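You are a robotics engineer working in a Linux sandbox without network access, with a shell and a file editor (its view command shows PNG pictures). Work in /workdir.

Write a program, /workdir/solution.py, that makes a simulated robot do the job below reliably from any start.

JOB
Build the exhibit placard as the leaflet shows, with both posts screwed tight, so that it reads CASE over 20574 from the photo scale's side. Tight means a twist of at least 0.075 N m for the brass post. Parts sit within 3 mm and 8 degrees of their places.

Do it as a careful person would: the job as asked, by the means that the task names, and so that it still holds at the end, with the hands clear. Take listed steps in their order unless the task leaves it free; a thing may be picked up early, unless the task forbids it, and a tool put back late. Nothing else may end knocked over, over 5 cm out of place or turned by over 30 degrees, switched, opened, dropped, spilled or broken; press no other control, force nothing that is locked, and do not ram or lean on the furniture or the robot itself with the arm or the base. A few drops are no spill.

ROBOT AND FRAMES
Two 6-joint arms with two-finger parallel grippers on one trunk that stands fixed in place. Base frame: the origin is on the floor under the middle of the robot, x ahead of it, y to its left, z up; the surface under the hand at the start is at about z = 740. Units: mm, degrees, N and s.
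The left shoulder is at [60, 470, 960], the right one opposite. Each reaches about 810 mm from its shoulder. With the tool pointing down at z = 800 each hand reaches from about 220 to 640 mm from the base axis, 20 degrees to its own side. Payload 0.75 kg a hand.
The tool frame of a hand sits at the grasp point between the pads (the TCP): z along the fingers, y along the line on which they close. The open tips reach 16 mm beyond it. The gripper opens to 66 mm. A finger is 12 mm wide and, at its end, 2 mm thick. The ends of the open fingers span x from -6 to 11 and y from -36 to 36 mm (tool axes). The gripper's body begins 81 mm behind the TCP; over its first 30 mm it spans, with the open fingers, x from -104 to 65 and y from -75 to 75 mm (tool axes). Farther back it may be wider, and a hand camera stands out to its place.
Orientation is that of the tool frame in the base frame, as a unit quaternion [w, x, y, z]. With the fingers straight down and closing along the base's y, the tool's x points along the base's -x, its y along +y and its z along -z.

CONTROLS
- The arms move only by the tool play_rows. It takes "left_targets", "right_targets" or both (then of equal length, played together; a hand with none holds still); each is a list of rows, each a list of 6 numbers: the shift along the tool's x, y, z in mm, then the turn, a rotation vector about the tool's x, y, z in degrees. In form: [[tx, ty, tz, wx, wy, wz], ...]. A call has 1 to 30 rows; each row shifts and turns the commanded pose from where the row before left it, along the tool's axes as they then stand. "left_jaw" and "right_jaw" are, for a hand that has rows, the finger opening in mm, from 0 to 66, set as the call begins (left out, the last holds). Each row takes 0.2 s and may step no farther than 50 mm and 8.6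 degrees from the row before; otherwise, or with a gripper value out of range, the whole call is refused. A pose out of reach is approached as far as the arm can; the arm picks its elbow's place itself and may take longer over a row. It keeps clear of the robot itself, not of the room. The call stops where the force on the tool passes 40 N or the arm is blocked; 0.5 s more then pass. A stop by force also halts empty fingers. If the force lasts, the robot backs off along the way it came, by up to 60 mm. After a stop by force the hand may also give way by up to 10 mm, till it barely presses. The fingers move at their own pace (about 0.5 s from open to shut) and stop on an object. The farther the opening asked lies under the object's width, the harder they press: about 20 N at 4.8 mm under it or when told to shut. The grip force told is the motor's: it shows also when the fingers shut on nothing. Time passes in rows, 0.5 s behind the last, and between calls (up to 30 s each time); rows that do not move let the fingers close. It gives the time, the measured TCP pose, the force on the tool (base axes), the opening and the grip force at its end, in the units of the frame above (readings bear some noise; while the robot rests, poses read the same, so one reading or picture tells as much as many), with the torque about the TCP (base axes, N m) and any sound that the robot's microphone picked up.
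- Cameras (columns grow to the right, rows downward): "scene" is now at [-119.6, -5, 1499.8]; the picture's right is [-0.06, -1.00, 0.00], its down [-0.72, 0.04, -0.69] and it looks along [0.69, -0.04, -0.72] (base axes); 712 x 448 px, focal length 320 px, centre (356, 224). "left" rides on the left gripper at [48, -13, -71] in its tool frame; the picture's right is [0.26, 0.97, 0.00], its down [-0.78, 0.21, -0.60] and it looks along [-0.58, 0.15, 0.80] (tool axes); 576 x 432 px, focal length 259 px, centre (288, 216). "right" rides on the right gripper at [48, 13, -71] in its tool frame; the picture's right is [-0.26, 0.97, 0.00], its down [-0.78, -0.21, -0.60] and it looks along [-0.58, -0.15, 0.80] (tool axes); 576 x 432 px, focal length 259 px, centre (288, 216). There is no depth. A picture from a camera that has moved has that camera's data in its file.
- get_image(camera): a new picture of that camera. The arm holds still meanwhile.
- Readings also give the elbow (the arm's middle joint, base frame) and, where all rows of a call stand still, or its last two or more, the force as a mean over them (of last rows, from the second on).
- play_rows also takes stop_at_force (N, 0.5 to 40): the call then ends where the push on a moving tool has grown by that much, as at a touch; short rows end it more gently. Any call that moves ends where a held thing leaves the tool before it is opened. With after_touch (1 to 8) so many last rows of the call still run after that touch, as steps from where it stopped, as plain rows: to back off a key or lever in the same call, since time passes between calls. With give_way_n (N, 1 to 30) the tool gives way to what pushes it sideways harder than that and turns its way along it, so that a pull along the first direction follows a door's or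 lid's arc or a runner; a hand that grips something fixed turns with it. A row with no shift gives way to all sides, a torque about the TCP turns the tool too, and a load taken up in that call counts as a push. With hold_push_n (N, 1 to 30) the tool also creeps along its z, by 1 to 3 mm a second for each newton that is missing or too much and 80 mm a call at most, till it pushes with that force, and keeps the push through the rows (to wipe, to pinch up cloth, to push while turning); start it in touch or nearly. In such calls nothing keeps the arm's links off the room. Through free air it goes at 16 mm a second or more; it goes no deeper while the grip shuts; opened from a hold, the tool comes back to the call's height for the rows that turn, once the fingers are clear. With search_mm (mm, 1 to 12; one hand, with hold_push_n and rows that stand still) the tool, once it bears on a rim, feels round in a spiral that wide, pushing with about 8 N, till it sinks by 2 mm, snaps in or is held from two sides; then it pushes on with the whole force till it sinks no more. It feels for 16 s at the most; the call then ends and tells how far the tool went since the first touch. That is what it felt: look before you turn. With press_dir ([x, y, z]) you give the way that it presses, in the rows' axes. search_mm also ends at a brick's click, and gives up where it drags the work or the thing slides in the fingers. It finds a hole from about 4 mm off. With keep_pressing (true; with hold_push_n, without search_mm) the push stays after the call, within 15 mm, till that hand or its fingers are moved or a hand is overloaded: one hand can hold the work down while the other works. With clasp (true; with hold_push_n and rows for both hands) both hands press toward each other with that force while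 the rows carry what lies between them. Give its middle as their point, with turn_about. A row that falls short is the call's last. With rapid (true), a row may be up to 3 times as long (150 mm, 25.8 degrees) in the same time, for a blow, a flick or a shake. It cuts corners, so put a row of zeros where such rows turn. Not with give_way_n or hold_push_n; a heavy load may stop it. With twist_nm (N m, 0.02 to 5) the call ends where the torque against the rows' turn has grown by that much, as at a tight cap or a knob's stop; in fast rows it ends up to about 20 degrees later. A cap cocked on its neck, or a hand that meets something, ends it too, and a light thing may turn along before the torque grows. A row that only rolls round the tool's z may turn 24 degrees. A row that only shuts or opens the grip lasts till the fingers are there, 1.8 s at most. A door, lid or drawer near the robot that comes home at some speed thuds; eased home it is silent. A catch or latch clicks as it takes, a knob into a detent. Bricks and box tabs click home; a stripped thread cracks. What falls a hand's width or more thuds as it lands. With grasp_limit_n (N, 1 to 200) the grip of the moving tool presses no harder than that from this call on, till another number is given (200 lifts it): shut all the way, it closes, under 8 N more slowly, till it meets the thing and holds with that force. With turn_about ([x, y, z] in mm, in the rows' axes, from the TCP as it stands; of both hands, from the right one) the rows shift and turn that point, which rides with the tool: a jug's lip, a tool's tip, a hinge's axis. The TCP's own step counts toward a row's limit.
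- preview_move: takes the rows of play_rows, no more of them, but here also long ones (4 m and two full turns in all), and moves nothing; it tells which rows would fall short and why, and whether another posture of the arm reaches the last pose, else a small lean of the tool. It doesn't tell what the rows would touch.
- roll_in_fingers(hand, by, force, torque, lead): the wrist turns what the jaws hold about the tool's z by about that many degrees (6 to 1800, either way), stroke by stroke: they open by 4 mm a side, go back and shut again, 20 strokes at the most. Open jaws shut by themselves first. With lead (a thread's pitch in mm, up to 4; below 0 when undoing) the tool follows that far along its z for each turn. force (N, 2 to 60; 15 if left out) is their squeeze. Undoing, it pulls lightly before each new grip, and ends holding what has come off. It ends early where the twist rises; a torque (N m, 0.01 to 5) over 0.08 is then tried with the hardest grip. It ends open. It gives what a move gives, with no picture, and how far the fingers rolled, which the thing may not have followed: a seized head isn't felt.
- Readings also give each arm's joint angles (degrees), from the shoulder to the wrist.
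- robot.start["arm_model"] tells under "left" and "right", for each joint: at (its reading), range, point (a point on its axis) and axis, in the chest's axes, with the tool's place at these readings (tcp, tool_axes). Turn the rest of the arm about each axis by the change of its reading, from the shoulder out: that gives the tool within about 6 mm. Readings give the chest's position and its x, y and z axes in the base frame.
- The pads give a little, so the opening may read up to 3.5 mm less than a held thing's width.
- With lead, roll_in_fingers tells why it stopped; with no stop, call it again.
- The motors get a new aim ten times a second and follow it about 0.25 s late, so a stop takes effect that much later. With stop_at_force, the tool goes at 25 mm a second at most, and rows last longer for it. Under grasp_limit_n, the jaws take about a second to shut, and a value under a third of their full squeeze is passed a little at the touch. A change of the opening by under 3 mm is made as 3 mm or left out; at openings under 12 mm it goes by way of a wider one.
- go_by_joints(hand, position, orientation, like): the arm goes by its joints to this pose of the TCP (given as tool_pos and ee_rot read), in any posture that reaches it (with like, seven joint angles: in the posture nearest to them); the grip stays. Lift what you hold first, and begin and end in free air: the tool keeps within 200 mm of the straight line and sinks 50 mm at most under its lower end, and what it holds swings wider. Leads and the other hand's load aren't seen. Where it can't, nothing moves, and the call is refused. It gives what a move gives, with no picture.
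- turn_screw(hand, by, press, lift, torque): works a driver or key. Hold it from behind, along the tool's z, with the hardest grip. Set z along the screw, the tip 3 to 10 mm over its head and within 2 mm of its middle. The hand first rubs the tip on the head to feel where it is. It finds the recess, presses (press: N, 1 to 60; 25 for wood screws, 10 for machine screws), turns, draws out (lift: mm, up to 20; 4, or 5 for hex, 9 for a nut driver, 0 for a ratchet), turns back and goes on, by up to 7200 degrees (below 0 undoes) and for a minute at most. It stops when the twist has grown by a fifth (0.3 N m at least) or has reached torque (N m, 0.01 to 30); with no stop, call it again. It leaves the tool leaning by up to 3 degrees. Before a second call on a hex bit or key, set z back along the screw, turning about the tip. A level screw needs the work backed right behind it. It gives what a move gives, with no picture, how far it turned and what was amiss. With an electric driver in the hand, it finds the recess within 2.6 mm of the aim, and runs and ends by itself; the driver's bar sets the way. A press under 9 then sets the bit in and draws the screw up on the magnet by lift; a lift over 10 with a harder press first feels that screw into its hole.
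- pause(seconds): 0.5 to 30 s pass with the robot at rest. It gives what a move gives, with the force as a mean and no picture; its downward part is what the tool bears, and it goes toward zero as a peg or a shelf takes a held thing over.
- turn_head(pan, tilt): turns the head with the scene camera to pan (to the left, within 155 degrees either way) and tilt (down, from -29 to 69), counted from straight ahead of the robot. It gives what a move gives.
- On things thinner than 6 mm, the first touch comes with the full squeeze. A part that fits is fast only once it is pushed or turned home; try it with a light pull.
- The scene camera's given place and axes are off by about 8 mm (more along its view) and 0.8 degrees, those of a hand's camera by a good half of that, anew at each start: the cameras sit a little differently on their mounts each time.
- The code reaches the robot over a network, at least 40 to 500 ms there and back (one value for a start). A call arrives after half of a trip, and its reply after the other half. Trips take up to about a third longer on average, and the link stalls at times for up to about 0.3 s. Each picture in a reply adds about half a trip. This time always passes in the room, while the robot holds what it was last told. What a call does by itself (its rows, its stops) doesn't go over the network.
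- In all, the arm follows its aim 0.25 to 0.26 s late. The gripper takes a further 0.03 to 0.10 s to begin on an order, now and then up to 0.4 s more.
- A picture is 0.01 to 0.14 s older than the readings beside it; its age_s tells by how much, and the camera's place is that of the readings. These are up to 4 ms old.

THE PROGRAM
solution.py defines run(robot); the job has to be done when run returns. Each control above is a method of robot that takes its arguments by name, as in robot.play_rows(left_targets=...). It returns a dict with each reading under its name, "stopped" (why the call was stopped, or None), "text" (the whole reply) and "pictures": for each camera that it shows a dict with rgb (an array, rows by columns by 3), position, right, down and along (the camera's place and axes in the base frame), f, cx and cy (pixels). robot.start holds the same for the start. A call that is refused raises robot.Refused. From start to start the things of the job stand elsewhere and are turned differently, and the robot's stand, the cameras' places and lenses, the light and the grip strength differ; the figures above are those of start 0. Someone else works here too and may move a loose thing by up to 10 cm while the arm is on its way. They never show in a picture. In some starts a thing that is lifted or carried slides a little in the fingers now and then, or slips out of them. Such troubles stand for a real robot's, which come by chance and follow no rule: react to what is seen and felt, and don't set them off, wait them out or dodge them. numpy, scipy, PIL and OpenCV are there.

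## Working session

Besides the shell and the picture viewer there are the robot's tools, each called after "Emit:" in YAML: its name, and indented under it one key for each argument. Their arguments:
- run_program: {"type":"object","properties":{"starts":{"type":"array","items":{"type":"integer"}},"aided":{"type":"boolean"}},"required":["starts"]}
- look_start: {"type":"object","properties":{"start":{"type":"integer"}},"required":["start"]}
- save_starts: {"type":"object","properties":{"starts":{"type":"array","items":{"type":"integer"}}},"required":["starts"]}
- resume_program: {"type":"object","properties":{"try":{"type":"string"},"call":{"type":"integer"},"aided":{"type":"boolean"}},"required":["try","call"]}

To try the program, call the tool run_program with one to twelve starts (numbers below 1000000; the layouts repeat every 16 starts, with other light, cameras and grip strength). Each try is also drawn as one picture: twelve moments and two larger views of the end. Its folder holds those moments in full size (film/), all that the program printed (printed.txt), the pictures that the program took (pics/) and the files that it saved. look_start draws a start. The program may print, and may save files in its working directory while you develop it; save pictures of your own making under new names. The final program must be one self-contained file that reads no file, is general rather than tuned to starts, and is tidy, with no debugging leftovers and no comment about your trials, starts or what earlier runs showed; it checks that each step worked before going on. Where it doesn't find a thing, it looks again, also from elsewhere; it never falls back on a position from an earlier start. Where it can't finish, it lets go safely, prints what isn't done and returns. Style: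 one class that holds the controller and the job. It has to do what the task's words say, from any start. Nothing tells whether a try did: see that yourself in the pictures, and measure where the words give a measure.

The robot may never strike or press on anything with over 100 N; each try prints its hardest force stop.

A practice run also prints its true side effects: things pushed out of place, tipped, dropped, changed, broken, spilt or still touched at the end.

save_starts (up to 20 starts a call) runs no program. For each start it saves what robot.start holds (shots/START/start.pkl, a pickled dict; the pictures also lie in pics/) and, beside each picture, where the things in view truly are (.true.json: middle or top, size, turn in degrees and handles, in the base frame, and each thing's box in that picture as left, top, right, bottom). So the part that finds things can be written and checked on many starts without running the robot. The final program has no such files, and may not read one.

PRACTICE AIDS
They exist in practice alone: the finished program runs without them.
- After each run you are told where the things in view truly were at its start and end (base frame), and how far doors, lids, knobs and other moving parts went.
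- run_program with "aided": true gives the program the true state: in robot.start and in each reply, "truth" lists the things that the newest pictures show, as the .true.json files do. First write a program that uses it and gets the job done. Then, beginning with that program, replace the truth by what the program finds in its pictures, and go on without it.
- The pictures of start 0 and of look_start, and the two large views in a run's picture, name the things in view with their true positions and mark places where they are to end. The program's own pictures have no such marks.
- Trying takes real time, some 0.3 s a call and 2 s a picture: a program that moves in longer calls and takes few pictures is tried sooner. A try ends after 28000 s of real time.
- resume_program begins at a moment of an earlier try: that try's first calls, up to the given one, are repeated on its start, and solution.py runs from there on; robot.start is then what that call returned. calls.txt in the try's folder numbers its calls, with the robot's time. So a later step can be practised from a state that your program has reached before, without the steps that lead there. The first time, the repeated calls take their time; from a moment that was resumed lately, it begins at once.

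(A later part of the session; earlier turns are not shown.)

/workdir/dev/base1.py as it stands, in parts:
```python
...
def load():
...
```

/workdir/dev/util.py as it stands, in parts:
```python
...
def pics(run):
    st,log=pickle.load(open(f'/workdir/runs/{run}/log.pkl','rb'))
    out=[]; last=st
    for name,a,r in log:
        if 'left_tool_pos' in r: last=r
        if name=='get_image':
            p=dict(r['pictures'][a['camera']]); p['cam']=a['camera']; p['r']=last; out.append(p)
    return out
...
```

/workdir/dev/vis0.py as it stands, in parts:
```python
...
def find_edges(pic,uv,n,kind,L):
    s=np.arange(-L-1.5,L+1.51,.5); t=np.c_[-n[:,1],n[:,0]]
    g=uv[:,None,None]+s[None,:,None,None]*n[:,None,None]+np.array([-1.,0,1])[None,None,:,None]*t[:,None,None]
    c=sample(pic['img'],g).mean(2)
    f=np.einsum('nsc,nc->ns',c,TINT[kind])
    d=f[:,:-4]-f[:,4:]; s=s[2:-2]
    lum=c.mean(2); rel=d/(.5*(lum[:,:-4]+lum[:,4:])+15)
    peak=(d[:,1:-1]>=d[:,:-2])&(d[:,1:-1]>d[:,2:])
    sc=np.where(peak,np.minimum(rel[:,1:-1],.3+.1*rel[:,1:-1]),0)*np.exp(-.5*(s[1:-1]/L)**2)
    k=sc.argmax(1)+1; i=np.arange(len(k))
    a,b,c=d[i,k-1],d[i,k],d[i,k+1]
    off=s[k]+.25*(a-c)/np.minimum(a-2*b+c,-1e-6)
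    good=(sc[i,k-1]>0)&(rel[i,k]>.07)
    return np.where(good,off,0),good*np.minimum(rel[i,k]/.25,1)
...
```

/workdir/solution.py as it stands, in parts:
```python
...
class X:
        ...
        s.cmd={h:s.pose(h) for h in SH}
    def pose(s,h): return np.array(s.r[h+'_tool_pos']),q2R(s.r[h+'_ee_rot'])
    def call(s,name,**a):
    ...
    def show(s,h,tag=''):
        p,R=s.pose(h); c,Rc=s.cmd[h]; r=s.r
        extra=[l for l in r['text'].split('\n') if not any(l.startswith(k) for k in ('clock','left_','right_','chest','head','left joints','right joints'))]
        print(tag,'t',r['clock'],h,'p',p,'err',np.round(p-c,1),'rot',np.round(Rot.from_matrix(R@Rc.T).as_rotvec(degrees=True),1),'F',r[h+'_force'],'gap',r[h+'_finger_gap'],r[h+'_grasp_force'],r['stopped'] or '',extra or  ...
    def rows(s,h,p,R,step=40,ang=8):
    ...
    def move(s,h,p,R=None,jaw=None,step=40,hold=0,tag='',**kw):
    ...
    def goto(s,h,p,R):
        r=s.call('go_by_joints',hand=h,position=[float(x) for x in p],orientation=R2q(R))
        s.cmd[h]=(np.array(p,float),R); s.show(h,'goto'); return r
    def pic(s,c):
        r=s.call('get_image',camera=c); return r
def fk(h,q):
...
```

View /workdir/v/a.png

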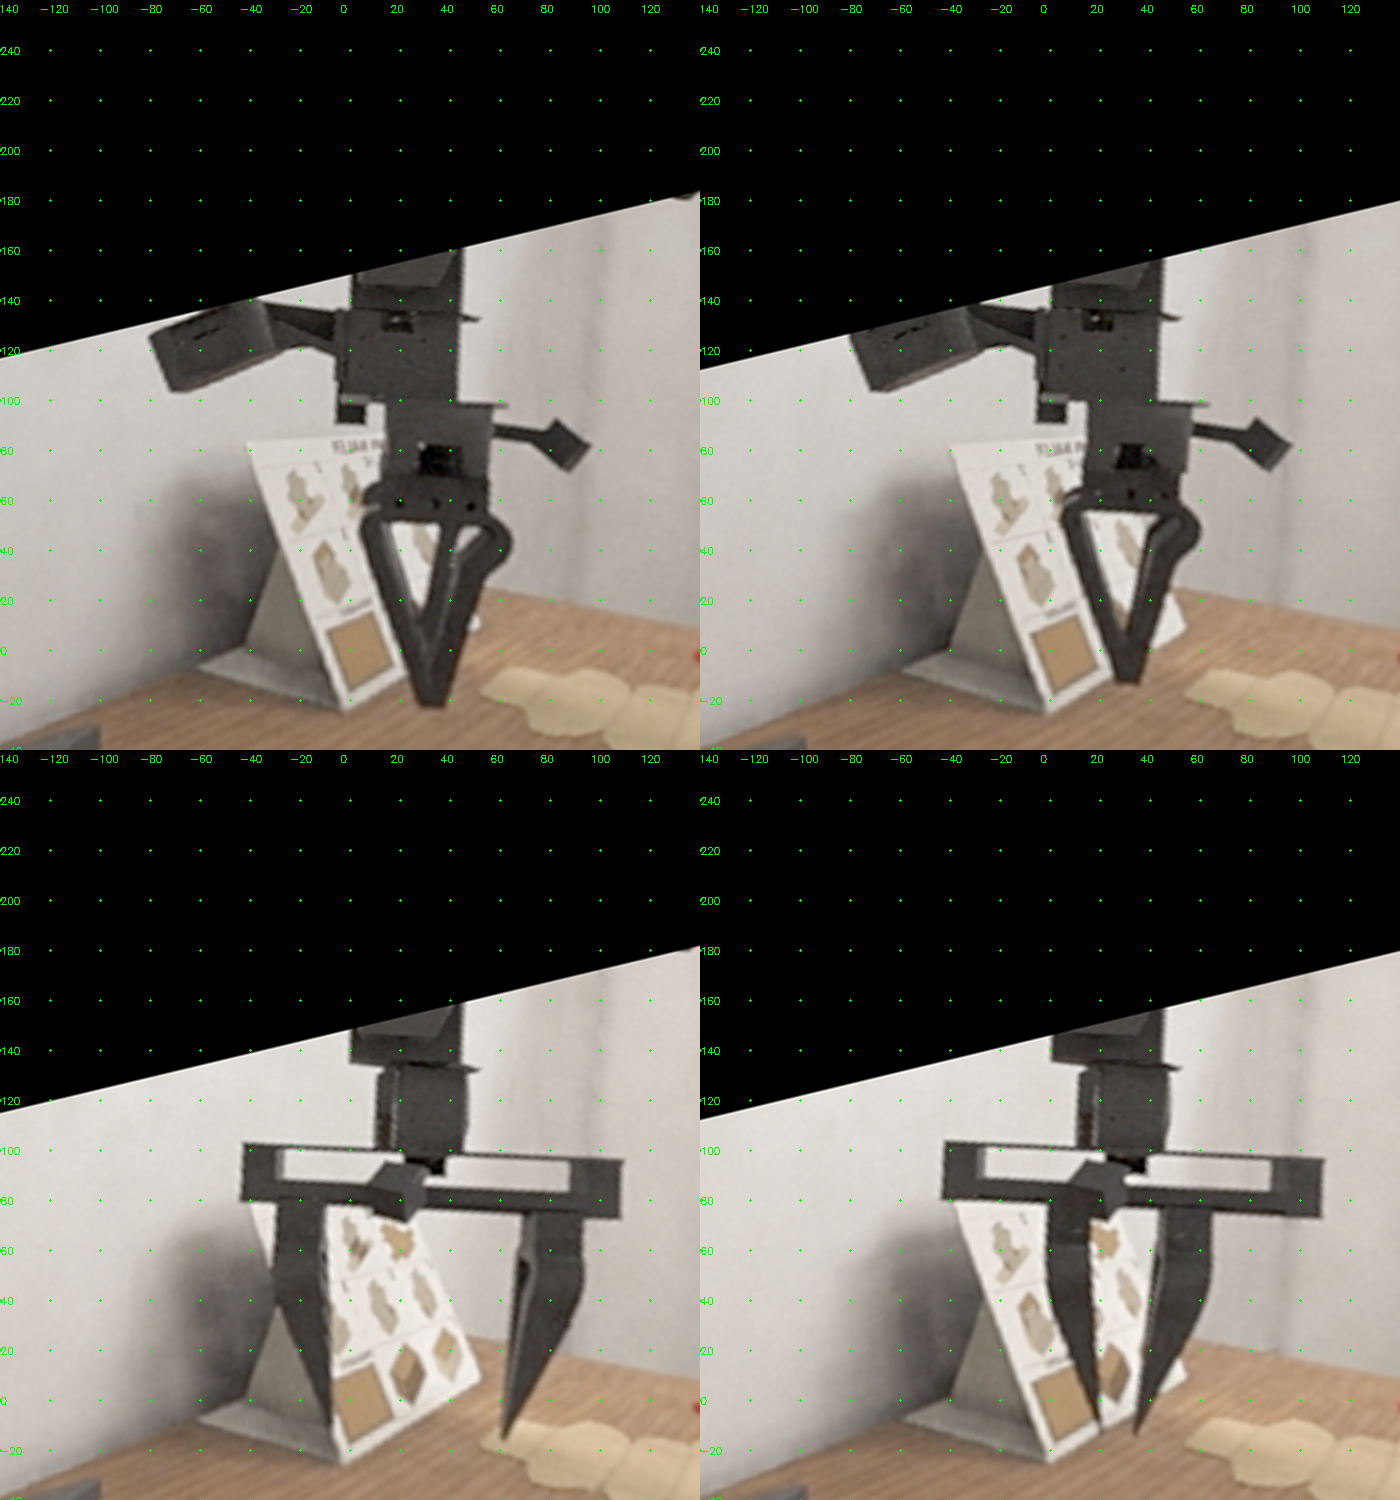

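```bash
mkdir -p /workdir/src; cd /workdir/src; cat > a_head.py <<'E'
"""Builds the exhibit placard with two arms, in the order of the leaflet.

Lengths are in mm and angles in degrees. A pose is a 4x4 matrix, and most helpers also take
stacks of poses. A part's frame sits in the middle of its foot, with x along it, z up and its
front toward -y.
"""
import itertools
from types import SimpleNamespace as Record

import cv2
import numpy as np
from scipy.spatial.transform import Rotation

X, Y, Z = np.eye(3)
RAD = np.pi / 180


# ---------------------------------------------------------------- poses and boxes

def pose(rotation=np.eye(3), place=(0, 0, 0)):
    rotation, place = np.asarray(rotation, float), np.asarray(place, float)
    T = np.zeros(np.broadcast_shapes(rotation.shape[:-2], place.shape[:-1]) + (4, 4))
    T[..., :3, :3], T[..., :3, 3], T[..., 3, 3] = rotation, place, 1
    return T


def shift(x=0, y=0, z=0):
    return pose(place=np.stack(np.broadcast_arrays(x, y, z), -1))


def turn(axis, angle):
    angle = np.asarray(angle, float)[..., None, None] * RAD
    cross = np.cross(np.eye(3), axis)
    return pose(np.eye(3) + np.sin(angle) * cross + (1 - np.cos(angle)) * cross @ cross)


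def inv(T):
    back = np.swapaxes(T[..., :3, :3], -1, -2)
    return pose(back, -(back @ T[..., :3, 3:])[..., 0])


def apply(T, points):
    """Points (k, 3), or one point, seen from the frame in which T is given."""
    points = np.asarray(points, float)
    if points.ndim == 1:
        return T[..., :3, :3] @ points + T[..., :3, 3]
    return points @ np.swapaxes(T[..., :3, :3], -1, -2) + T[..., None, :3, 3]


def twist(v):
    """The pose for a shift and a rotation vector."""
    v = np.asarray(v, float)
    return pose(Rotation.from_rotvec(v[..., 3:] * RAD).as_matrix(), v[..., :3])


def untwist(T):
    return np.concatenate([T[..., :3, 3], Rotation.from_matrix(T[..., :3, :3]).as_rotvec() / RAD], -1)


def adjoint(T):
    """Carries a small twist from the frame T into the frame in which T is given."""
    R = T[:3, :3]
    return np.block([[R, RAD * np.cross(np.eye(3), T[:3, 3]) @ R], [np.zeros((3, 3)), R]])


def between(A, B, shares):
    """Poses on the straight way from A to B."""
    return A @ twist(np.multiply.outer(shares, untwist(inv(A) @ B)))


def norm(v):
    return np.sqrt(np.sum(np.square(v), -1))


def unit(v):
    return v / (norm(v)[..., None] + 1e-9)


def heading(T):
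    return np.arctan2(T[1, 0], T[0, 0]) / RAD


def tilt(T):
    """The angle between a pose's z and the vertical."""
    return np.arccos(np.clip(T[..., 2, 2], -1, 1)) / RAD


def grid(*values):
    """All combinations of the values, as one array for each argument."""
    return [g.ravel() for g in np.meshgrid(*values, indexing="ij")]


def boxes(*spans):
    """Frames and half sizes of boxes, each given as x0, x1, y0, y1, z0, z1."""
    spans = np.array(spans, float).reshape(-1, 3, 2)
    return pose(place=spans.mean(2)), abs(spans[..., 1] - spans[..., 0]) / 2


def moved(T, solid):
    return T @ solid[0], solid[1]


def joined(solids):
    solids = list(solids) + [boxes()]
    return np.concatenate([s[0] for s in solids]), np.concatenate([s[1] for s in solids])


def clearance(frames, halves, solid, enough=40.):
    """The least gap, up to `enough`, between each set of moving boxes (n, k) and the solid."""
    least = np.full(len(frames), enough)
    for frame, half in zip(*solid):
        centres = (frames[..., :3, 3] - frame[:3, 3]) @ frame[:3, :3]
        n, k = np.nonzero(norm(np.maximum(abs(centres) - half, 0)) - norm(halves) < least[:, None])
        if not len(n):
            continue
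        t, own = centres[n, k], halves[k]
        R = frame[:3, :3].T @ frames[n, k, :3, :3]
        size = abs(R)
        gap = np.maximum((abs(t) - half - np.einsum("nij,nj->ni", size, own)).max(1),
                         (abs(np.einsum("ni,nij->nj", t, R)) - own - half @ size).max(1))
        a, b = [1, 2, 0], [2, 0, 1]
        across = (abs(t[:, b, None] * R[:, a] - t[:, a, None] * R[:, b])
                  - half[a, None] * size[:, b] - half[b, None] * size[:, a]
                  - own[:, None, a] * size[:, :, b] - own[:, None, b] * size[:, :, a])
        across = np.where(size < .99, across / np.sqrt(np.maximum(1 - R * R, .01)), -1e3)
        np.minimum.at(least, n, np.maximum(gap, across.max((1, 2))))
    return least


def hidden(eye, points, solid, margin=0.):
    """Which points have one of the solid's boxes between them and the eye."""
    back = inv(solid[0])
    start = apply(back, eye)[:, None]
    way = apply(back, points) - start
    way = np.where(abs(way) < 1e-6, 1e-6, way)
    reach = (solid[1] + margin)[:, None] * np.sign(way)
    enters, leaves = ((-reach - start) / way).max(2), ((reach - start) / way).min(2)
    return ((enters < leaves) & (enters > 0) & (enters < 1)).any(0)


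# ---------------------------------------------------------------- the arms

HANDS = ("left", "right")
SIDE = {"left": 1, "right": -1}
OTHER = {"left": "right", "right": "left"}
DOWN = turn(Y, 180)
UPPER_ARM, FOREARM, WRIST = np.hypot(60, 300), 300, 200
ELBOW_KINK = np.arctan2(60, 300) / RAD
LINKS = ((Z, np.eye(4)), (Y, shift(60, 0, 300) @ turn(Y, -90)), (Y, shift(FOREARM)),
         (X, np.eye(4)), (Y, np.eye(4)), (X, shift(WRIST) @ turn(Y, 90)))
JOINT_RANGE = np.array([[-110, -60, 29, -130, 14, -166], [110, 67.5, 150, 130, 120, 166]])
OPEN = 66
PAD = np.array([3., 0, 6])
FINGER_CORNERS = np.array([[8.47, .42, 18.06], [-1.26, .05, 16.31], [15.93, 19.55, -22], [-20.85, 5.47, -37]])
FOREARM_BOX = boxes((-20, 330, -35, 35, -35, 35))


def link_frames(q):
    """The frames that the six joints turn, then the tool's, all from the shoulder."""
    T, frames = np.eye(4), []
    for (axis, link), angle in zip(LINKS, np.moveaxis(np.asarray(q, float), -1, 0)):
        frames.append(T @ turn(axis, angle))
        T = frames[-1] @ link
    return frames + [T]


def forward(q):
    return link_frames(q)[-1]


def inverse(T):
    """Joint angles for a tool pose given from the shoulder; a pose too far gets a straight arm."""
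    wrist = T[..., :3, 3] - WRIST * T[..., :3, 2]
    far = np.clip(norm(wrist), 60, UPPER_ARM + FOREARM - 1e-6)
    swing = np.arctan2(wrist[..., 1], wrist[..., 0]) / RAD
    bend = np.arccos((far ** 2 - UPPER_ARM ** 2 - FOREARM ** 2) / (2 * UPPER_ARM * FOREARM)) / RAD
    lift = (np.arctan2(norm(wrist[..., :2]), wrist[..., 2])
            - np.arccos((UPPER_ARM ** 2 + far ** 2 - FOREARM ** 2) / (2 * UPPER_ARM * far))) / RAD
    rest = inv(turn(Z, swing) @ turn(Y, lift + bend - 90)) @ T @ turn(Y, -90)
    return np.stack([swing, lift - ELBOW_KINK, bend + ELBOW_KINK,
                     np.arctan2(rest[..., 1, 0], -rest[..., 2, 0]) / RAD,
                     np.arccos(np.clip(rest[..., 0, 0], -1, 1)) / RAD,
                     np.arctan2(rest[..., 0, 1], rest[..., 0, 2]) / RAD], -1)


def joint_room(q):
    """How far the joints are from the nearest end of their working range."""
    return np.minimum(q - JOINT_RANGE[0], JOINT_RANGE[1] - q).min(-1)


def finger_boxes(gap):
    steps = ((-3, 10, 5, 8, 17), (-6, 13, 10, -2, 8), (-10, 16, 15, -12, -2), (-15, 21, 22, -26, -12),
             (-24, 31, 29, -75, -26))
    return boxes(*[(x0, x1, s * gap / 2, s * (gap / 2 + thick), z0, z1)
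                   for x0, x1, thick, z0, z1 in steps for s in (-1, 1)])


def palm_boxes(hand):
    s = -SIDE[hand]
    return boxes((-16, 35, -76, 76, -101, -75), (28, 68, s, 25 * s, -93, -68), (-36, 24, -24, 24, -165, -100),
                 (-109, -30, -26, 26, -145, -101), (-42, 42, -42, 42, -235, -165))


# ---------------------------------------------------------------- edge models

# Each edge has a tint: the mix of log colours that is larger inside it than outside.
BLUE, DARK, GOLD, WHITE = range(4)
TINTS = np.array([[-.8, 0, .8], [-.3, -.3, -.3], [0, 1, -1], [0, 0, .8]], np.float32)


def edge_points(points, along, tint, face=(0, 0, 0), next_face=(0, 0, 0), radius=0.):
    """Rows of point, direction, the two faces' normals, tint and rounding.

    An edge shows where just one of its faces is turned to the eye; one without faces always shows.
    """
    columns = [np.broadcast_to(c, points.shape) for c in (points, along, face, next_face)]
    return np.c_[np.hstack(columns), np.full(len(points), tint), np.full(len(points), radius)]


def straight(a, b, tint, step, face=(0, 0, 0), next_face=(0, 0, 0), radius=0.):
    a, b = np.array(a, float), np.array(b, float)
    count = max(2, int(norm(b - a) / step))
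    shares = (np.arange(count)[:, None] + 1) / (count + 1)
    return edge_points(a + shares * (b - a), unit(b - a), tint, face, next_face, radius)


def outline(span, tint, step, radius=0.):
    """The edges of a box with rounded corners, as seen against what lies behind it."""
    (frame,), (half,) = boxes(span)
    half, rows = half - radius, []
    for i, j in ((0, 1), (1, 2), (2, 0)):
        for u, v in itertools.product((-1, 1), repeat=2):
            face, next_face = u * np.eye(3)[i], v * np.eye(3)[j]
            middle, reach = frame[:3, 3] + (face + next_face) * half, np.cross(face, next_face) * half
            rows.append(straight(middle - reach, middle + reach, tint, step, face, next_face, radius))
    return np.vstack(rows)


def patch(middle, u, v, tint, step):
    """The edges of a flat rectangle with half sides u and v, which faces along u x v."""
    corners = [np.array(middle, float) + s * u + t * v for s, t in ((-1, -1), (1, -1), (1, 1), (-1, 1))]
    return np.vstack([straight(corners[i - 1], corners[i], tint, step, unit(np.cross(u, v))) for i in range(4)])


def ring(middle, radius, tint, count, face=Z, rim=False):
    """The edge of a flat disc, or with `rim` that of a rod's end."""
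    angles = np.arange(count) * 2 * np.pi / count
    out = np.c_[np.cos(angles), np.sin(angles), np.zeros(count)]
    return edge_points(np.array(middle) + radius * out, np.cross(face, out), tint, face, out * rim)


def rod(z0, z1, radius, tint, step):
    return np.vstack([straight(a * Z, b * Z, tint, step, radius=radius) for a, b in ((z0, z1), (z1, z0))])


def finger_edges(gap):
    rows = []
    for side in (-1, 1):
        tip, heel, outer, inner = (FINGER_CORNERS + Y * gap / 2) * [1, side, 1]
        for a, b in ((tip + .6 * (outer - tip), tip), (.8 * tip + .2 * heel, .25 * tip + .75 * heel),
                     (heel, heel + .9 * (inner - heel))):
            rows.append(straight(*(a, b)[::-side], DARK, 1.))
    return np.vstack(rows)


E
cat > b_parts.py <<'E'
# ---------------------------------------------------------------- the parts

TABLE = 740.
PLATE = 22.
ROW = 20.
PITCH = 48.
HOLE = 138.
FRAME = -29.
SLOT = 10.
STUB = 10.
SHOULDER = 72.
POST = 132.
SOCKET = 10.


def base_edges():
    rows = [outline((-160, 160, -55, 55, 0, PLATE), BLUE, 5)]
    rows += [patch((PITCH * i, ROW, PLATE), 20.6 * X, 6.6 * Y, DARK, 3) for i in range(-2, 3)]
    for s in (-1, 1):
        rows += [ring((s * HOLE, ROW, PLATE), 3.2, DARK, 10), ring((s * HOLE, -35, PLATE + .5), 3.7, GOLD, 10)]
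        long = outline((-100, 100, FRAME + 13 * s, FRAME + 15.8 * s, PLATE, PLATE + 4), GOLD, 5)
        short = outline((101.6 * s, 104.4 * s, FRAME - 11, FRAME + 11, PLATE, PLATE + 4), GOLD, 3)
        rows += [long[abs(long[:, 3]) > .5], short[abs(short[:, 4]) > .5]]
    return np.vstack(rows)


def rail_edges():
    return np.vstack([outline((-152, 152, -12, 12, 0, 18), BLUE, 4)]
                     + [patch((PITCH * (i - 1.5), 0, 18), 20.6 * X, 6.6 * Y, DARK, 3) for i in range(4)]
                     + [ring((s * HOLE, 0, 18), 6.8, DARK, 16) for s in (-1, 1)])


def title_edges():
    return np.vstack([outline((-152, 152, -11, 11, 0, 36), BLUE, 3)])


def scale_edges():
    return np.vstack([outline((-100, 100, -12, 12, 0, 16), WHITE, 3)])


def post_edges():
    return np.vstack([rod(SHOULDER + 2, POST - 3, 6, GOLD, 3), ring(POST * Z, 5, GOLD, 16, rim=True)])


def shape(edges, *spans):
    return Record(edges=edges, solid=boxes(*spans))


SHAPES = {
    "base": shape(base_edges(), (-160, 160, -55, 55, 0, PLATE)),
    "rail": shape(rail_edges(), (-152, 152, -12, 12, 0, 18)),
    "title": shape(title_edges(), (-152, 152, -11, 11, 0, 36)),
    "scale": shape(scale_edges(), (-100, 100, -12, 12, 0, 16)),
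    "post": shape(post_edges(), (-7, 7, -7, 7, 0, POST)),
    "number": shape(outline((-20, 20, -6, 6, 0, 50), WHITE, 2, 1.5), (-20, 20, -6, 6, 0, 50)),
    "letter": shape(outline((-20, 20, -6, 6, 0, 50), GOLD, 2, 1.5), (-20, 20, -6, 6, 0, 50)),
}


E
cat > c_pictures.py <<'E'
# ---------------------------------------------------------------- pictures

def pixels(view, points):
    """Where points given in the camera's frame lie in its picture."""
    return points[..., :2] / np.maximum(points[..., 2:], 1e-3) * view.f + view.centre


def sample(image, uv):
    flat = uv.reshape(len(uv), -1, 2).astype(np.float32)
    values = cv2.remap(image, flat[..., 0], flat[..., 1], cv2.INTER_LINEAR, borderMode=cv2.BORDER_REPLICATE)
    return values.reshape(uv.shape[:-1] + image.shape[2:])


def look_up(image, uv):
    """The nearest pixels' values; places beyond the picture read as its border."""
    rows, columns = image.shape[:2]
    return image[np.clip(uv[..., 1] + .5, 0, rows - 1).astype(int), np.clip(uv[..., 0] + .5, 0, columns - 1).astype(int)]


def project(view, T, edges):
    """Edges of a part posed at T from the camera: points, pixels, outward normals, and which show."""
    sight = unit(inv(T)[..., None, :3, 3] - edges[:, :3])
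    first = ((sight * edges[:, 6:9]).sum(-1) > .03) | ~edges[:, 6:9].any(1)
    second = (sight * edges[:, 9:12]).sum(-1) > .03
    out = unit(np.cross(edges[:, 3:6], sight)) * np.where(first, 1., -1.)[..., None]
    points = apply(T, edges[:, :3] + edges[:, 13:] * out)
    normals = unit((out @ np.swapaxes(T[..., :3, :3], -1, -2))[..., :2])
    uv = pixels(view, points)
    return points, uv, normals, (first != second) & (points[..., 2] > 15) & look_up(view.free, uv)


def edge_slopes(view, T, points, normals):
    """How far each edge point moves along its normal for a small twist of the part."""
    push = np.c_[normals, -(normals * points[:, :2]).sum(1) / points[:, 2]] * view.f / points[:, 2:]
    return np.c_[push @ T[:3, :3], RAD * np.cross(points - T[:3, 3], push) @ T[:3, :3]]


def find_edges(view, uv, normals, tints, reach):
    """The offset of the best edge along each normal, and how far it can be trusted."""
    steps = np.arange(-reach - 2.5, reach + 2.6, .5)
    along = np.c_[-normals[:, 1], normals[:, 0]]
    places = (uv[:, None, None] + steps[:, None, None] * normals[:, None, None]
              + np.array([-1., 0, 1])[:, None] * along[:, None, None])
    colours = sample(view.image, places).mean(2)
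    level = np.einsum("nsc,nc->ns", np.log(colours + 10), TINTS[tints])
    drop = level[:, 3:-7] - level[:, 7:-3]
    peak = (drop >= level[:, 2:-8] - level[:, 6:-4]) & (drop > level[:, 4:-6] - level[:, 8:-2])
    merit = peak * np.minimum(drop, .25 + .15 * drop) * np.exp(-.5 * (steps[5:-5] / reach) ** 2)
    each, best = np.arange(len(uv)), merit.argmax(1)
    around = colours[each[:, None], best[:, None] + np.arange(11)]
    profile = np.einsum("nsc,nc->ns", around, around[:, 2] - around[:, 8])
    slope = profile[:, :-4] - profile[:, 4:]
    top = slope[:, 1:-1].argmax(1) + 1
    a, b, c = (slope[each, top + k] for k in (-1, 0, 1))
    offset = steps[best + top + 2] + np.clip(.25 * (a - c) / np.minimum(a - 2 * b + c, -1e-6), -.5, .5)
    strength = merit[each, best]
    return offset, (strength > .05) * np.minimum(strength / .2, 1)


def edge_maps(view, tint, spread):
    """For eight directions, how near each pixel is to an edge of that tint that faces that way."""
    if (tint, spread) not in view.maps:
        level = np.log(cv2.GaussianBlur(view.image, (0, 0), view.blur) + 10) @ TINTS[tint]
        gx, gy = (-cv2.Sobel(level, cv2.CV_32F, *order) / 8 for order in ((1, 0), (0, 1)))
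        size = np.hypot(gx, gy) + 1e-6
        strength = np.clip((size - .015) / .05, 0, 1) * view.free
        disc = cv2.getStructuringElement(cv2.MORPH_ELLIPSE, (spread | 1, spread | 1))
        layers = []
        for angle in np.arange(8) * np.pi / 4:
            facing = np.clip(((gx * np.cos(angle) + gy * np.sin(angle)) / size - .75) / .15, 0, 1)
            layer = cv2.dilate((255 * strength * facing).astype(np.uint8), disc)
            layers.append(cv2.GaussianBlur(layer, (0, 0), spread / 2.5))
        view.maps[tint, spread] = np.array(layers)
    return view.maps[tint, spread]


def edge_support(view, T, edges, spread):
    """For each pose, the share of the part's edges that the picture bears out."""
    _, uv, normals, shown = project(view, T, edges)
    rows, columns = view.free.shape
    u, v = np.clip(uv[..., 0] + .5, 0, columns - 1).astype(int), np.clip(uv[..., 1] + .5, 0, rows - 1).astype(int)
    way = np.round(np.arctan2(normals[..., 1], normals[..., 0]) * 4 / np.pi).astype(int) % 8
    support = np.zeros(u.shape)
    for tint in np.unique(edges[:, 12]).astype(int):
        k = edges[:, 12] == tint
        support[:, k] = edge_maps(view, tint, spread)[way[:, k], v[:, k], u[:, k]] / 255
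    count = shown.sum(1)
    return (support * shown).sum(1) / (.7 * count + .3 * count.max() + 1)


def search(view, T, edges, cover, rng, count=1500):
    """The likeliest twists of a part from T, best first, within the given covariance."""
    edges = edges[rng.permutation(len(edges))[:140]]
    root = np.linalg.cholesky(cover + 1e-6 * np.eye(6))
    guesses, scatter = rng.normal(size=(count, 6)) * 1.25, .45
    for spread in (9, 6, 6, 3, 3):
        merit = edge_support(view, T @ twist(guesses @ root.T), edges, spread) - .006 * norm(guesses) ** 2
        best = guesses[np.argsort(-merit)[:20]]
        guesses = np.vstack([best, np.repeat(best, 20, 0) + rng.normal(size=(400, 6)) * scatter
                             * rng.uniform(.2, 1, (400, 1))])
        scatter *= .6
    return best @ root.T


def fit_edges(view, T, edges, cover, start, reaches):
    """Draws a part's edges onto the picture's, starting at a twist from the expected pose T."""
    prior, change = np.linalg.inv(cover + 1e-6 * np.eye(6)), np.array(start, float)
    for reach in reaches:
        now = T @ twist(change)
        points, uv, normals, shown = project(view, now, edges)
        if shown.sum() < 10:
            return None
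        offset, trust = find_edges(view, uv[shown], normals[shown], edges[shown, 12].astype(int), reach)
        slopes = edge_slopes(view, now, points[shown], normals[shown])
        slopes[:, :3] = slopes[:, :3] @ twist(change)[:3, :3].T
        wanted = offset + slopes @ change
        for share in (.7, .45, .3, .25):
            miss = wanted - slopes @ change
            weights = trust / (1 + (miss / (share * max(reach, 3))) ** 2) ** 2 / (.4 + shown.sum() / 250)
            weight = slopes.T @ (slopes * weights[:, None])
            pull = slopes.T @ (weights * wanted)
            change = np.linalg.solve(weight + prior, pull)
    agrees = (trust > 0) & (abs(wanted - slopes @ change) < 1.2)
    return Record(change=change, weight=weight, pull=pull, share=agrees.mean(), count=agrees.sum(),
                  surprise=change @ prior @ change, uv=uv[shown], agrees=agrees)


def finger_mask(view, mount, gap):
    """Which pixels of a hand camera's picture look past its own fingers."""
    free = np.ones(view.free.shape, np.uint8)
    for side in (-1, 1):
        corners = np.vstack([FINGER_CORNERS, [[24, 3, -36], [32, 6, -46], [30, 26, -44], [20, 4, -22]]])
        uv = pixels(view, apply(inv(mount), (corners + Y * gap / 2) * [1, side, 1]))
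        far = [uv[1] + (uv[3] - uv[1]) * 4, uv[0] + (uv[2] - uv[0]) * 8]
        cv2.fillConvexPoly(free, cv2.convexHull(np.vstack([uv, far]).clip(-9000, 9000).astype(np.int32)), 0)
    return cv2.erode(free, np.ones((7, 7), np.uint8)) > 0


E
cat > d_state.py <<'E'
class PlacardBuilder:
    """Keeps one joint estimate of the arms, cameras and parts, and builds the placard with it."""

    def __init__(self, robot):
        self.robot, self.reading = robot, robot.start
        self.rng = np.random.default_rng(0)
        self.cover = np.zeros((0, 0))
        self.links, self.parts, self.arms = [], [], {}
        self.scene = self.new_link(np.eye(4), [5, 5, 9, .6, .6, .6])
        for hand in HANDS:
            shoulder = shift(*np.array(self.reading["chest position"]) + [60, 470 * SIDE[hand], 0])
            tool = self.read_tool(hand)
            given = inv(tool) @ self.given_camera(self.reading["pictures"][hand])
            self.arms[hand] = Record(
                hand=hand, shoulder=shoulder, given_mount=given, command=tool, synced=False, held=None,
                q=inverse(inv(shoulder) @ tool), sag=np.zeros(6), way=np.zeros(6), gap=OPEN,
                stand=self.new_link(shift(z=-4) @ shoulder, [4, 4, 4, .6, .6, .6]),
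                zero=self.new_link(np.zeros(6), [.8, .8, .8, 2.6, 2.2, 2.2]),
                play=self.new_link(np.eye(4), [.8, .8, .8, .25, .25, .25]),
                mount=self.new_link(given, [3.5, 3.5, 7, .35, .35, .35]))

    # ------------------------------------------------------------ the estimate

    def new_link(self, value, sigmas):
        """Adds six unknowns to the estimate: a pose, or the zero errors of an arm's joints."""
        first = len(self.cover)
        link = Record(value=value, slot=slice(first, first + 6), sigmas=np.array(sigmas, float))
        self.cover = np.pad(self.cover, (0, 6))
        self.cover[link.slot, link.slot] = np.diag(link.sigmas ** 2)
        self.links.append(link)
        return link

    def loosen(self, link, sigmas, keep=1.):
        """Makes a link less certain; `keep` is the share of its old error that remains."""
        self.cover[link.slot] *= keep
        self.cover[:, link.slot] *= keep
        self.cover[link.slot, link.slot] += np.diag(np.square(sigmas)) if np.ndim(sigmas) == 1 else sigmas

    def through(self, start, link):
        """Extends a pose, with its slopes in the unknowns, by one link."""
        T, slopes = start[0] @ link.value, start[1].copy()
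        slopes[:, link.slot] += adjoint(T)
        return T, slopes

    def locate(self, thing):
        """The world pose of an arm's tool, a part or the world (None), with its slopes."""
        if thing is None:
            return np.eye(4), np.zeros((6, len(self.cover)))
        if not hasattr(thing, "hand"):
            return self.through(self.locate(thing.parent), thing.link)
        stand, slopes = self.through(self.locate(None), thing.stand)
        frames = link_frames(thing.q + thing.zero.value)
        slopes[:, thing.zero.slot] = np.array([adjoint(stand @ frame)[:, 3:] @ axis
                                               for frame, (axis, _) in zip(frames, LINKS)]).T
        return self.through((stand @ frames[-1], slopes), thing.play)

    def where(self, thing):
        return self.locate(thing)[0]

    def camera(self, view):
        if view.arm:
            return self.through(self.locate(view.arm), view.arm.mount)
        return self.through((view.given, self.locate(None)[1]), self.scene)

    @staticmethod
    def relative(frame, thing):
        """A located thing's pose from a located frame, with the slopes of a twist of the thing."""
        return inv(frame[0]) @ thing[0], adjoint(inv(thing[0])) @ (thing[1] - frame[1])

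    def learn(self, slopes, weight, pull, floor):
        """Takes in a measured twist, given by its normal equations, good to `floor` at best."""
        spread = self.cover @ slopes.T
        gain = spread @ np.linalg.inv(np.eye(6) + weight @ (slopes @ spread + np.diag(np.square(floor))))
        change = gain @ pull
        self.cover -= gain @ weight @ spread.T
        self.cover = (self.cover + self.cover.T) / 2
        for link in self.links:
            step = change[link.slot]
            link.value = link.value + step if link.value.ndim == 1 else link.value @ twist(step)

    def new_part(self, kind, T, sigmas):
        part = Record(kind=kind, shape=SHAPES[kind], parent=None, link=self.new_link(T, sigmas),
                      glyph=None, placed=False, number=len(self.parts))
        self.parts.append(part)
        return part

    def attach(self, part, parent, T, sigmas):
        """From now on the part rides with `parent`, at about T from it."""
        part.parent, part.link.value = parent, T
        self.loosen(part.link, sigmas, keep=0)

    # ------------------------------------------------------------ readings

    def read_tool(self, hand):
        w, x, y, z = self.reading[hand + "_ee_rot"]
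        return pose(Rotation.from_quat([x, y, z, w]).as_matrix(), self.reading[hand + "_tool_pos"])

    @staticmethod
    def given_camera(picture):
        axes = np.array([picture["right"], picture["down"], picture["along"]]).T
        return pose(Rotation.from_matrix(axes).as_matrix(), picture["position"])

    def note_tool(self, arm, tool):
        """Takes in a tool reading. What was known of the joints' play fades as they move."""
        q = inverse(inv(arm.shoulder) @ tool)
        keep = np.exp(-norm(q - arm.q) / 40)
        arm.play.value = twist(keep * untwist(arm.play.value))
        self.loosen(arm.play, arm.play.sigmas * np.sqrt(1 - keep ** 2), keep)
        for link in (arm.stand, arm.zero):
            self.loosen(link, link.sigmas * .02 * np.sqrt(1 - keep))
        arm.q = q

    def call(self, control, **arguments):
        self.reading = getattr(self.robot, control)(**arguments)
        for hand, arm in self.arms.items():
            self.note_tool(arm, self.read_tool(hand))
            arm.gap = self.reading[hand + "_finger_gap"]
        return self.reading

    # ------------------------------------------------------------ seeing

    def picture(self, arm=None):
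        """A new picture from that arm's camera, or from the scene camera."""
        name = arm.hand if arm else "scene"
        picture = self.robot.get_image(camera=name)["pictures"][name]
        view = Record(arm=arm, image=np.asarray(picture["rgb"], np.float32), f=picture["f"], maps={},
                      centre=np.array([picture["cx"], picture["cy"]]) - .5, given=self.given_camera(picture),
                      blur=1.1 if arm else .7)
        view.free = np.pad(np.ones(np.array(view.image.shape[:2]) - 8, bool), 4)
        if arm:
            self.note_tool(arm, view.given @ inv(arm.given_mount))
            view.inside = view.free.copy()
            view.free &= finger_mask(view, arm.mount.value, arm.gap)
            arm.view = view
        return view

    def arm_solid(self, arm):
        """Boxes round an arm's gripper and forearm as it stands."""
        elbow = arm.stand.value @ link_frames(arm.q + arm.zero.value)[2]
        gripper = joined([finger_boxes(arm.gap), palm_boxes(arm.hand)])
        return joined([moved(self.where(arm), gripper), moved(elbow, FOREARM_BOX)])

    def part_solids(self, but=()):
        return joined(moved(self.where(part), part.shape.solid) for part in self.parts
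                      if not any(part is other for other in but))

    def open_edges(self, view, part, eye, T):
        """The edges of a part at T that no other part or arm hides from the eye."""
        screens = [self.part_solids(but=[part, part.parent])]
        screens += [self.arm_solid(arm) for arm in self.arms.values() if arm is not view.arm]
        points = apply(T, part.shape.edges[:, :3])
        covered = hidden(eye, points, joined(screens), 1.5)
        if hasattr(part.parent, "kind"):
            covered |= hidden(eye, points, moved(self.where(part.parent), part.parent.shape.solid), -.3)
        return part.shape.edges[~covered]

    def match(self, view, T, edges, cover):
        """The best fit of edges that are expected at T from the camera, or None."""
        points, _, normals, shown = project(view, T, edges)
        if shown.sum() < 12:
            return None
        slopes = edge_slopes(view, T, points[shown], normals[shown])
        doubt = np.sqrt(np.percentile(np.einsum("ni,ij,nj->n", slopes, cover, slopes), 85))
        fits = [fit_edges(view, T, edges, cover, np.zeros(6), (6, 4, 3, 2))]
        if doubt > 2 or not fits[0] or fits[0].share < .7:
            starts = search(view, T, edges, cover, self.rng, 3000 if doubt > 8 else 800)
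            fits += [fit_edges(view, T, edges, cover, start, (4, 3, 2, 2)) for start in starts[[0, 3, 9]]]
        fits = [fit for fit in fits if fit and fit.count >= 12]
        most = max([fit.count for fit in fits], default=1)
        return max(fits, key=lambda fit: fit.share + .3 * fit.count / most - .004 * fit.surprise, default=None)

    def track(self, view, part, need=.6):
        """Measures a part in a picture. True if it is there, False if not, None if out of sight."""
        camera, located = self.camera(view), self.locate(part)
        T, slopes = self.relative(camera, located)
        edges = self.open_edges(view, part, camera[0][:3, 3], located[0])
        if project(view, T, edges)[3].sum() < 20:
            return None
        floor = np.array([.15, .15, .15, .1, .1, .1]) * max(1, norm(T[:3, 3]) / 200)
        fit = self.match(view, T, edges, slopes @ self.cover @ slopes.T + np.diag(floor ** 2))
        found = fit is not None and fit.share >= need and fit.surprise < 45
        if found:
            self.learn(slopes, fit.weight, fit.pull, floor)
        return bool(found)

    def find_fingers(self, arm):
        """Finds the camera's true place on the gripper from the outline of the fingers."""
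        view = self.picture(arm)
        view.free = view.inside
        T, slopes = self.relative(self.camera(view), self.locate(arm))
        fit = self.match(view, T, finger_edges(arm.gap), slopes @ self.cover @ slopes.T + .01 * np.eye(6))
        found = fit is not None and fit.share > .7
        if found:
            self.learn(slopes, fit.weight, fit.pull, [.05] * 6)
        return found

E
cat > e_motion.py <<'E'
    # ------------------------------------------------------------ moving

    def joints_for(self, arm, T):
        """The joint readings at which the tool truly stands at T."""
        return inverse(inv(arm.stand.value) @ T @ inv(arm.play.value)) - arm.zero.value

    def tool_at(self, arm, q):
        return arm.stand.value @ forward(q + arm.zero.value) @ arm.play.value

    @staticmethod
    def friction(q):
        """How far a command has to lead each joint before that moves."""
        reach = norm(link_frames(q)[3][:2, 3])
        return .8 * np.array([.25, .17 + .00115 * reach, .35, .25, .2, .3])

    def command(self, arm, targets, jaw=None, **options):
        """Plays commanded poses as rows. True if the arm went through with them."""
        rows, last = [], arm.command
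        for target in targets:
            step = untwist(inv(last) @ target)
            count = int(max(norm(step[:3]) / 48, norm(step[3:]) / 8.3)) + 1
            for following in between(last, target, np.arange(1, count + 1) / count):
                rows.append(untwist(inv(last) @ following).tolist())
                last = following
        if jaw is not None:
            options[arm.hand + "_jaw"] = float(jaw)
        for chunk in np.array_split(rows, (len(rows) + 29) // 30):
            reply = self.call("play_rows", **{arm.hand + "_targets": chunk.tolist()}, **options)
            if reply["stopped"] or "out of reach" in reply["text"]:
                self.lose_command(arm)
                return False
        arm.command = last
        return True

    def lose_command(self, arm):
        """After a stop the robot holds a command that is only known to be near the readings."""
        arm.command, arm.synced = arm.shoulder @ forward(arm.q - arm.sag), False
        arm.way = np.zeros(6)

    def sync(self, arm):
        """Puts the robot's command where it is believed to be. The tool must be in free air."""
        if arm.synced:
            return
        x, y, z, w = Rotation.from_matrix(arm.command[:3, :3]).as_quat()
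        try:
            self.call("go_by_joints", hand=arm.hand, position=arm.command[:3, 3].tolist(),
                      orientation=[w, x, y, z], like=self.reading[arm.hand + "_joint angles"])
        except self.robot.Refused:
            return
        arm.sag, arm.synced = arm.q - inverse(inv(arm.shoulder) @ arm.command), True

    def follow(self, arm, path, jaw=None, rest=1, free=True, **options):
        """Leads the joints through the readings in `path`, making up for their sag and friction."""
        targets, last = [], arm.q
        for q in path:
            moves = abs(q - last) > .03
            arm.way, last = np.where(moves, np.sign(q - last), arm.way), np.where(moves, q, last)
            lead = q + arm.way * self.friction(q)
            targets.append(arm.shoulder @ forward(lead - arm.sag))
        done = self.command(arm, targets + targets[-1:] * rest, jaw, **options)
        if done and free:
            arm.sag = arm.sag + np.clip(arm.q - path[-1], -2, 2)
        return done

    def line(self, arm, T, step=12., **options):
        """Moves the tool straight to T."""
        now = self.where(arm)
        change = untwist(inv(now) @ T)
        count = int(max(norm(change[:3]) / step, norm(change[3:]) * 4 / step)) + 1
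        return self.follow(arm, self.joints_for(arm, between(now, T, np.arange(1, count + 1) / count)), **options)

    def settle(self, arm, T, point=PAD, within=.5, tries=4):
        """Corrects the tool till a point of it lies where T would have it. Gives what is left."""
        for remaining in range(tries, -1, -1):
            error = inv(T) @ self.where(arm)
            miss = T[:3, :3] @ (apply(error, point) - point)
            left = max(norm(miss * [1, 1, .4]), norm(untwist(error)[3:]) * 1.2)
            if left < within or not remaining:
                return left
            self.line(arm, T)

    def set_jaw(self, arm, gap, rows=3, **options):
        self.command(arm, [arm.command] * rows, gap, **options)

E
cat > ../dev/build.py <<'E'
import sys,glob
files=sorted(glob.glob('/workdir/src/*.py'))
src=''.join(open(f).read() for f in files)
if len(sys.argv)>1:
    src+='\n'+open('/workdir/dev/devlib.py').read()+'\n'
    for f in sys.argv[1:]: src+=open(f).read()
open('/workdir/solution.py','w').write(src)
open('/workdir/dev/sol.py','w').write(src)
E
cd ..; cat > dev/devlib.py <<'E'
# ======== development only
import pickle,traceback,time
np.set_printoptions(precision=2,suppress=True,linewidth=160)
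KIND={'placard base':'base','letter rail':'rail','title bar':'title','photo scale':'scale','brass post':'post','number tile':'number','letter tile':'letter'}
class Logged:
    def __init__(s,robot): s.robot=robot; s.start=robot.start; s.Refused=robot.Refused; s.log=[]; s.notes=[]; s.n=0
    def __getattr__(s,name):
        f=getattr(s.robot,name)
        def g(**a):
            try: r=f(**a)
            except s.Refused as e: s.log.append((name,a,{'refused':str(e)})); s.notes.append((len(s.log),'REFUSED %s %s'%(name,e))); raise
            s.log.append((name,a,r))
            if 'text' in r and name!='get_image':
                extra=[l for l in r['text'].split('\n') if l.strip() and not any(l.startswith(k) for k in ('clock','left_','right_','chest','head','truth'))]
                if extra: s.notes.append((len(s.log),'   <%s> '%name+' | '.join(extra)[:400]))
            return r
        return g
class Dev(PlacardBuilder):
    def __init__(s,robot):
        super().__init__(Logged(robot)); s.fits=[]; s.lastfit=None; s.t0=time.process_time()
    def say(s,*a): s.robot.notes.append((len(s.robot.log),' '.join(str(np.round(x,2)) if isinstance(x,(float,np.ndarray,np.floating)) else str(x) for x in a)))
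    def picture(s,arm=None):
        v=super().picture(arm); v.n=len(s.robot.log); return v
    def match(s,view,T,edges,cover):
        f=super().match(view,T,edges,cover); s.lastfit=f
        if f: s.fits.append(dict(n=view.n,uv=f.uv,agrees=f.agrees,share=f.share,T=T@twist(f.change),kind=getattr(s,'tracking',None),f=view.f,centre=view.centre))
        return f
    def track(s,view,part,*a,**k):
        s.tracking=part.kind; s.lastfit=None
        r=super().track(view,part,*a,**k); f=s.lastfit; s.tracking=None
        if r is not None: s.say('   track',view.arm.hand[0] if view.arm else 's',part.kind,part.number,r,*(('%.2f n%d s%.0f'%(f.share,f.count,f.surprise),np.round(f.change,1)) if f else ()))
        return r
    def dump(s):
        s.say('cpu',time.process_time()-s.t0,'clock',s.reading['clock'])
        pickle.dump((s.robot.start,s.robot.log),open('log.pkl','wb')); pickle.dump(s.fits,open('fits.pkl','wb'))
        open('notes.txt','w').write(''.join('%d %s\n'%n for n in s.robot.notes))
    def from_truth(s,truth,sig=(1,1,.2,.1,.1,1)):
        for t in truth:
            k=KIND.get(t['name'])
            if k: s.new_part(k,shift(t['centre'][0],t['centre'][1],t['foot_top_z'][0])@turn(Z,t['yaw']),(2,2,.5,2,2,.1) if k=='post' else sig)
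    def of(s,kind): return [p for p in s.parts if p.kind==kind]
    def jump(s,arm,T,jaw=None):
        q=s.joints_for(arm,T); n=int(abs(q-arm.q).max()/5)+3
        return s.follow(arm,arm.q+(q-arm.q)*((1-np.cos(np.arange(1,n+1)*np.pi/n))/2)[:,None],jaw=jaw,rest=2)
    def cal(s):
        for arm in s.arms.values():
            s.sync(arm); s.jump(arm,shift(330,480*SIDE[arm.hand],1020)@DOWN)
        for arm in s.arms.values():
            s.jump(arm,shift(480,430*SIDE[arm.hand],1130)@turn(Y,-75)@DOWN)
            for g in (66,46,26):
                s.set_jaw(arm,g); s.say('fingers',s.find_fingers(arm),s.lastfit and s.lastfit.share,untwist(inv(arm.given_mount)@arm.mount.value))
            s.jump(arm,shift(330,480*SIDE[arm.hand],1020)@DOWN,jaw=66)
def guarded(robot,f):
    b=Dev(robot)
    try: f(b)
    except Exception: b.say(traceback.format_exc()); print(traceback.format_exc()[-600:])
    finally: b.dump()
E
cat > dev/show.py <<'E'
# python3 dev/show.py RUN n1,n2,.. | a-b  [cols] [scale]: pictures with their fits
import sys,pickle,numpy as np,cv2
run=sys.argv[1]; st,log=pickle.load(open(f'/workdir/runs/{run}/log.pkl','rb')); fits=pickle.load(open(f'/workdir/runs/{run}/fits.pkl','rb'))
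if '-' in sys.argv[2]: a,b=map(int,sys.argv[2].split('-')); ns=[n for n in range(a,min(b,len(log))+1) if log[n-1][0]=='get_image']
else: ns=list(map(int,sys.argv[2].split(',')))
cols=int(sys.argv[3]) if len(sys.argv)>3 else 3; k=float(sys.argv[4]) if len(sys.argv)>4 else 1; ims=[]
for n in ns:
    name,a,r=log[n-1]; im=cv2.resize(r['pictures'][a['camera']]['rgb'][:,:,::-1],None,fx=k,fy=k,interpolation=cv2.INTER_CUBIC)
    for f in fits:
        if f['n']==n and len(sys.argv)<6:
            for u,i in zip(((f['uv']+.5)*k-.5)[::1 if k>=1 else 2],f['agrees'][::1 if k>=1 else 2]): cv2.circle(im,tuple(np.round(u*8).astype(int).tolist()),4,(0,255,0) if i else (255,0,255),-1,cv2.LINE_AA,3)
    if a['camera']!='scene': im=np.ascontiguousarray(im[::-1,::-1])
    cv2.putText(im,f"{n} {a['camera']}",(4,14),0,.5,(0,255,255)); ims.append(im)
h=max(i.shape[0] for i in ims); w=max(i.shape[1] for i in ims); W=np.zeros((h*((len(ims)+cols-1)//cols),w*min(cols,len(ims)),3),np.uint8)
for i,im in enumerate(ims): W[i//cols*h:,i%cols*w:][:im.shape[0],:im.shape[1]]=im
cv2.imwrite('/workdir/v/a.png',W); print(ns)
E
cat > dev/t1.py <<'E'
import sys; sys.path.insert(0,'/workdir/dev')
from sol import *
q=np.array([[20,30,70,-20,60,100.],[-40,10,100,30,90,-150]]); print(inverse(forward(q)))
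class Fake:
    Refused=Exception
for s in (0,3,6,12):
    st,log=pickle.load(open(f'runs/005_start{s}/log.pkl','rb'))
    R=Fake(); R.start=st; b=Dev(R); k=0; ims=[]
    for name,a,r in log:
        if 'left_tool_pos' in r: R.x=lambda r=r,**k:r; b.call('x')
        if name=='get_image' and a['camera']!='scene':
            k+=1; R.get_image=lambda r=r,**k:r; arm=b.arms[a['camera']]
            if k in (1,2,3,4,29,30,31,32):
                t=time.time(); ok=b.find_fingers(arm); M=arm.mount.value; G=arm.given_mount
                if k in(1,4,29,32): print(s,k,ok,round(b.lastfit.share,2),M[:3,3]-G[:3,3],untwist(pose(M[:3,:3]@G[:3,:3].T))[3:],round(time.time()-t,2))
            if k in (4,5,33):
                v=b.picture(arm); im=v.image[:,:,::-1].astype(np.uint8).copy(); im[~v.free]=im[~v.free]//2+np.array([0,60,0],np.uint8); ims.append(im)
    if s==6: cv2.imwrite('v/a.png',np.hstack(ims))
E
echo > dev/none.py; python3 dev/build.py dev/none.py; rm -f v/*.png; python3 dev/t1.py
```

```text
[[  20.   30.   70.  -20.   60.  100.]
 [ -40.   10.  100.   30.   90. -150.]]
0 1 False 0.21 [0. 0. 0.] [0. 0. 0.] 0.26
0 4 False 0.21 [0. 0. 0.] [0. 0. 0.] 0.2
0 29 False 0.24 [0. 0. 0.] [0. 0. 0.] 0.21
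0 32 False 0.25 [0. 0. 0.] [0. 0. 0.] 0.2
3 1 False 0.17 [0. 0. 0.] [0. 0. 0.] 0.24
3 4 False 0.23 [0. 0. 0.] [0. 0. 0.] 0.2
3 29 False 0.62 [0. 0. 0.] [0. 0. 0.] 0.21
3 32 False 0.4 [0. 0. 0.] [0. 0. 0.] 0.22
6 1 False 0.37 [0. 0. 0.] [0. 0. 0.] 0.21
6 4 False 0.43 [0. 0. 0.] [0. 0. 0.] 0.2Traceback (most recent call last):
  File "/workdir/dev/t1.py", line 15, in <module>
    if k in(1,4,29,32): print(s,k,ok,round(b.lastfit.share,2),M[:3,3]-G[:3,3],untwist(pose(M[:3,:3]@G[:3,:3].T))[3:],round(time.time()-t,2))
                                           ^^^^^^^^^^^^^^^
AttributeError: 'NoneType' object has no attribute 'share'
```

```bash
cd /workdir; sed -i 's/(a, b)\[::-side\]/(a, b)[::side]/' src/a_head.py; python3 dev/build.py dev/none.py; python3 dev/t1.py
```

```text
[[  20.   30.   70.  -20.   60.  100.]
 [ -40.   10.  100.   30.   90. -150.]]
0 1 True 1.0 [-3.16 -1.94  4.19] [-0.31  0.16 -0.2 ] 0.25
0 4 True 1.0 [-3.25 -2.    4.07] [-0.35  0.24 -0.26] 0.01
0 29 True 1.0 [-2.97  0.14  1.87] [ 0.39 -0.09  0.1 ] 0.21
0 32 True 1.0 [-3.01  0.27  1.82] [ 0.46 -0.08  0.17] 0.01
3 1 True 1.0 [ 4.4   3.88 -2.53] [-0.09 -0.28 -0.42] 0.23
3 4 True 1.0 [ 4.48  3.74 -2.43] [-0.13 -0.34 -0.51] 0.01
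3 29 True 1.0 [-4.34  0.5  -5.87] [-0.   -0.05  0.56] 0.2
3 32 True 1.0 [-4.41  0.6  -5.99] [ 0.04 -0.01  0.63] 0.01
6 1 True 1.0 [  4.72   0.6  -11.3 ] [-0.17 -0.13 -0.12] 0.2
6 4 True 1.0 [  4.74   0.46 -11.64] [-0.2  -0.07 -0.18] 0.01
6 29 True 1.0 [-7.24 -3.17  9.62] [0.02 0.16 0.21] 0.2
6 32 True 1.0 [-7.18 -3.17  9.43] [0.01 0.17 0.24] 0.01
12 1 True 1.0 [-0.29 -6.1  -8.63] [-0.07  0.08 -0.59] 0.22
12 4 True 0.83 [-0.49 -6.34 -8.71] [-0.16  0.16 -0.7 ] 0.01
12 29 True 1.0 [ 6.09 -0.49 -0.91] [-0.14  0.04  0.24] 0.2
12 32 True 1.0 [ 6.06 -0.45 -0.96] [-0.15  0.06  0.29] 0.01
```

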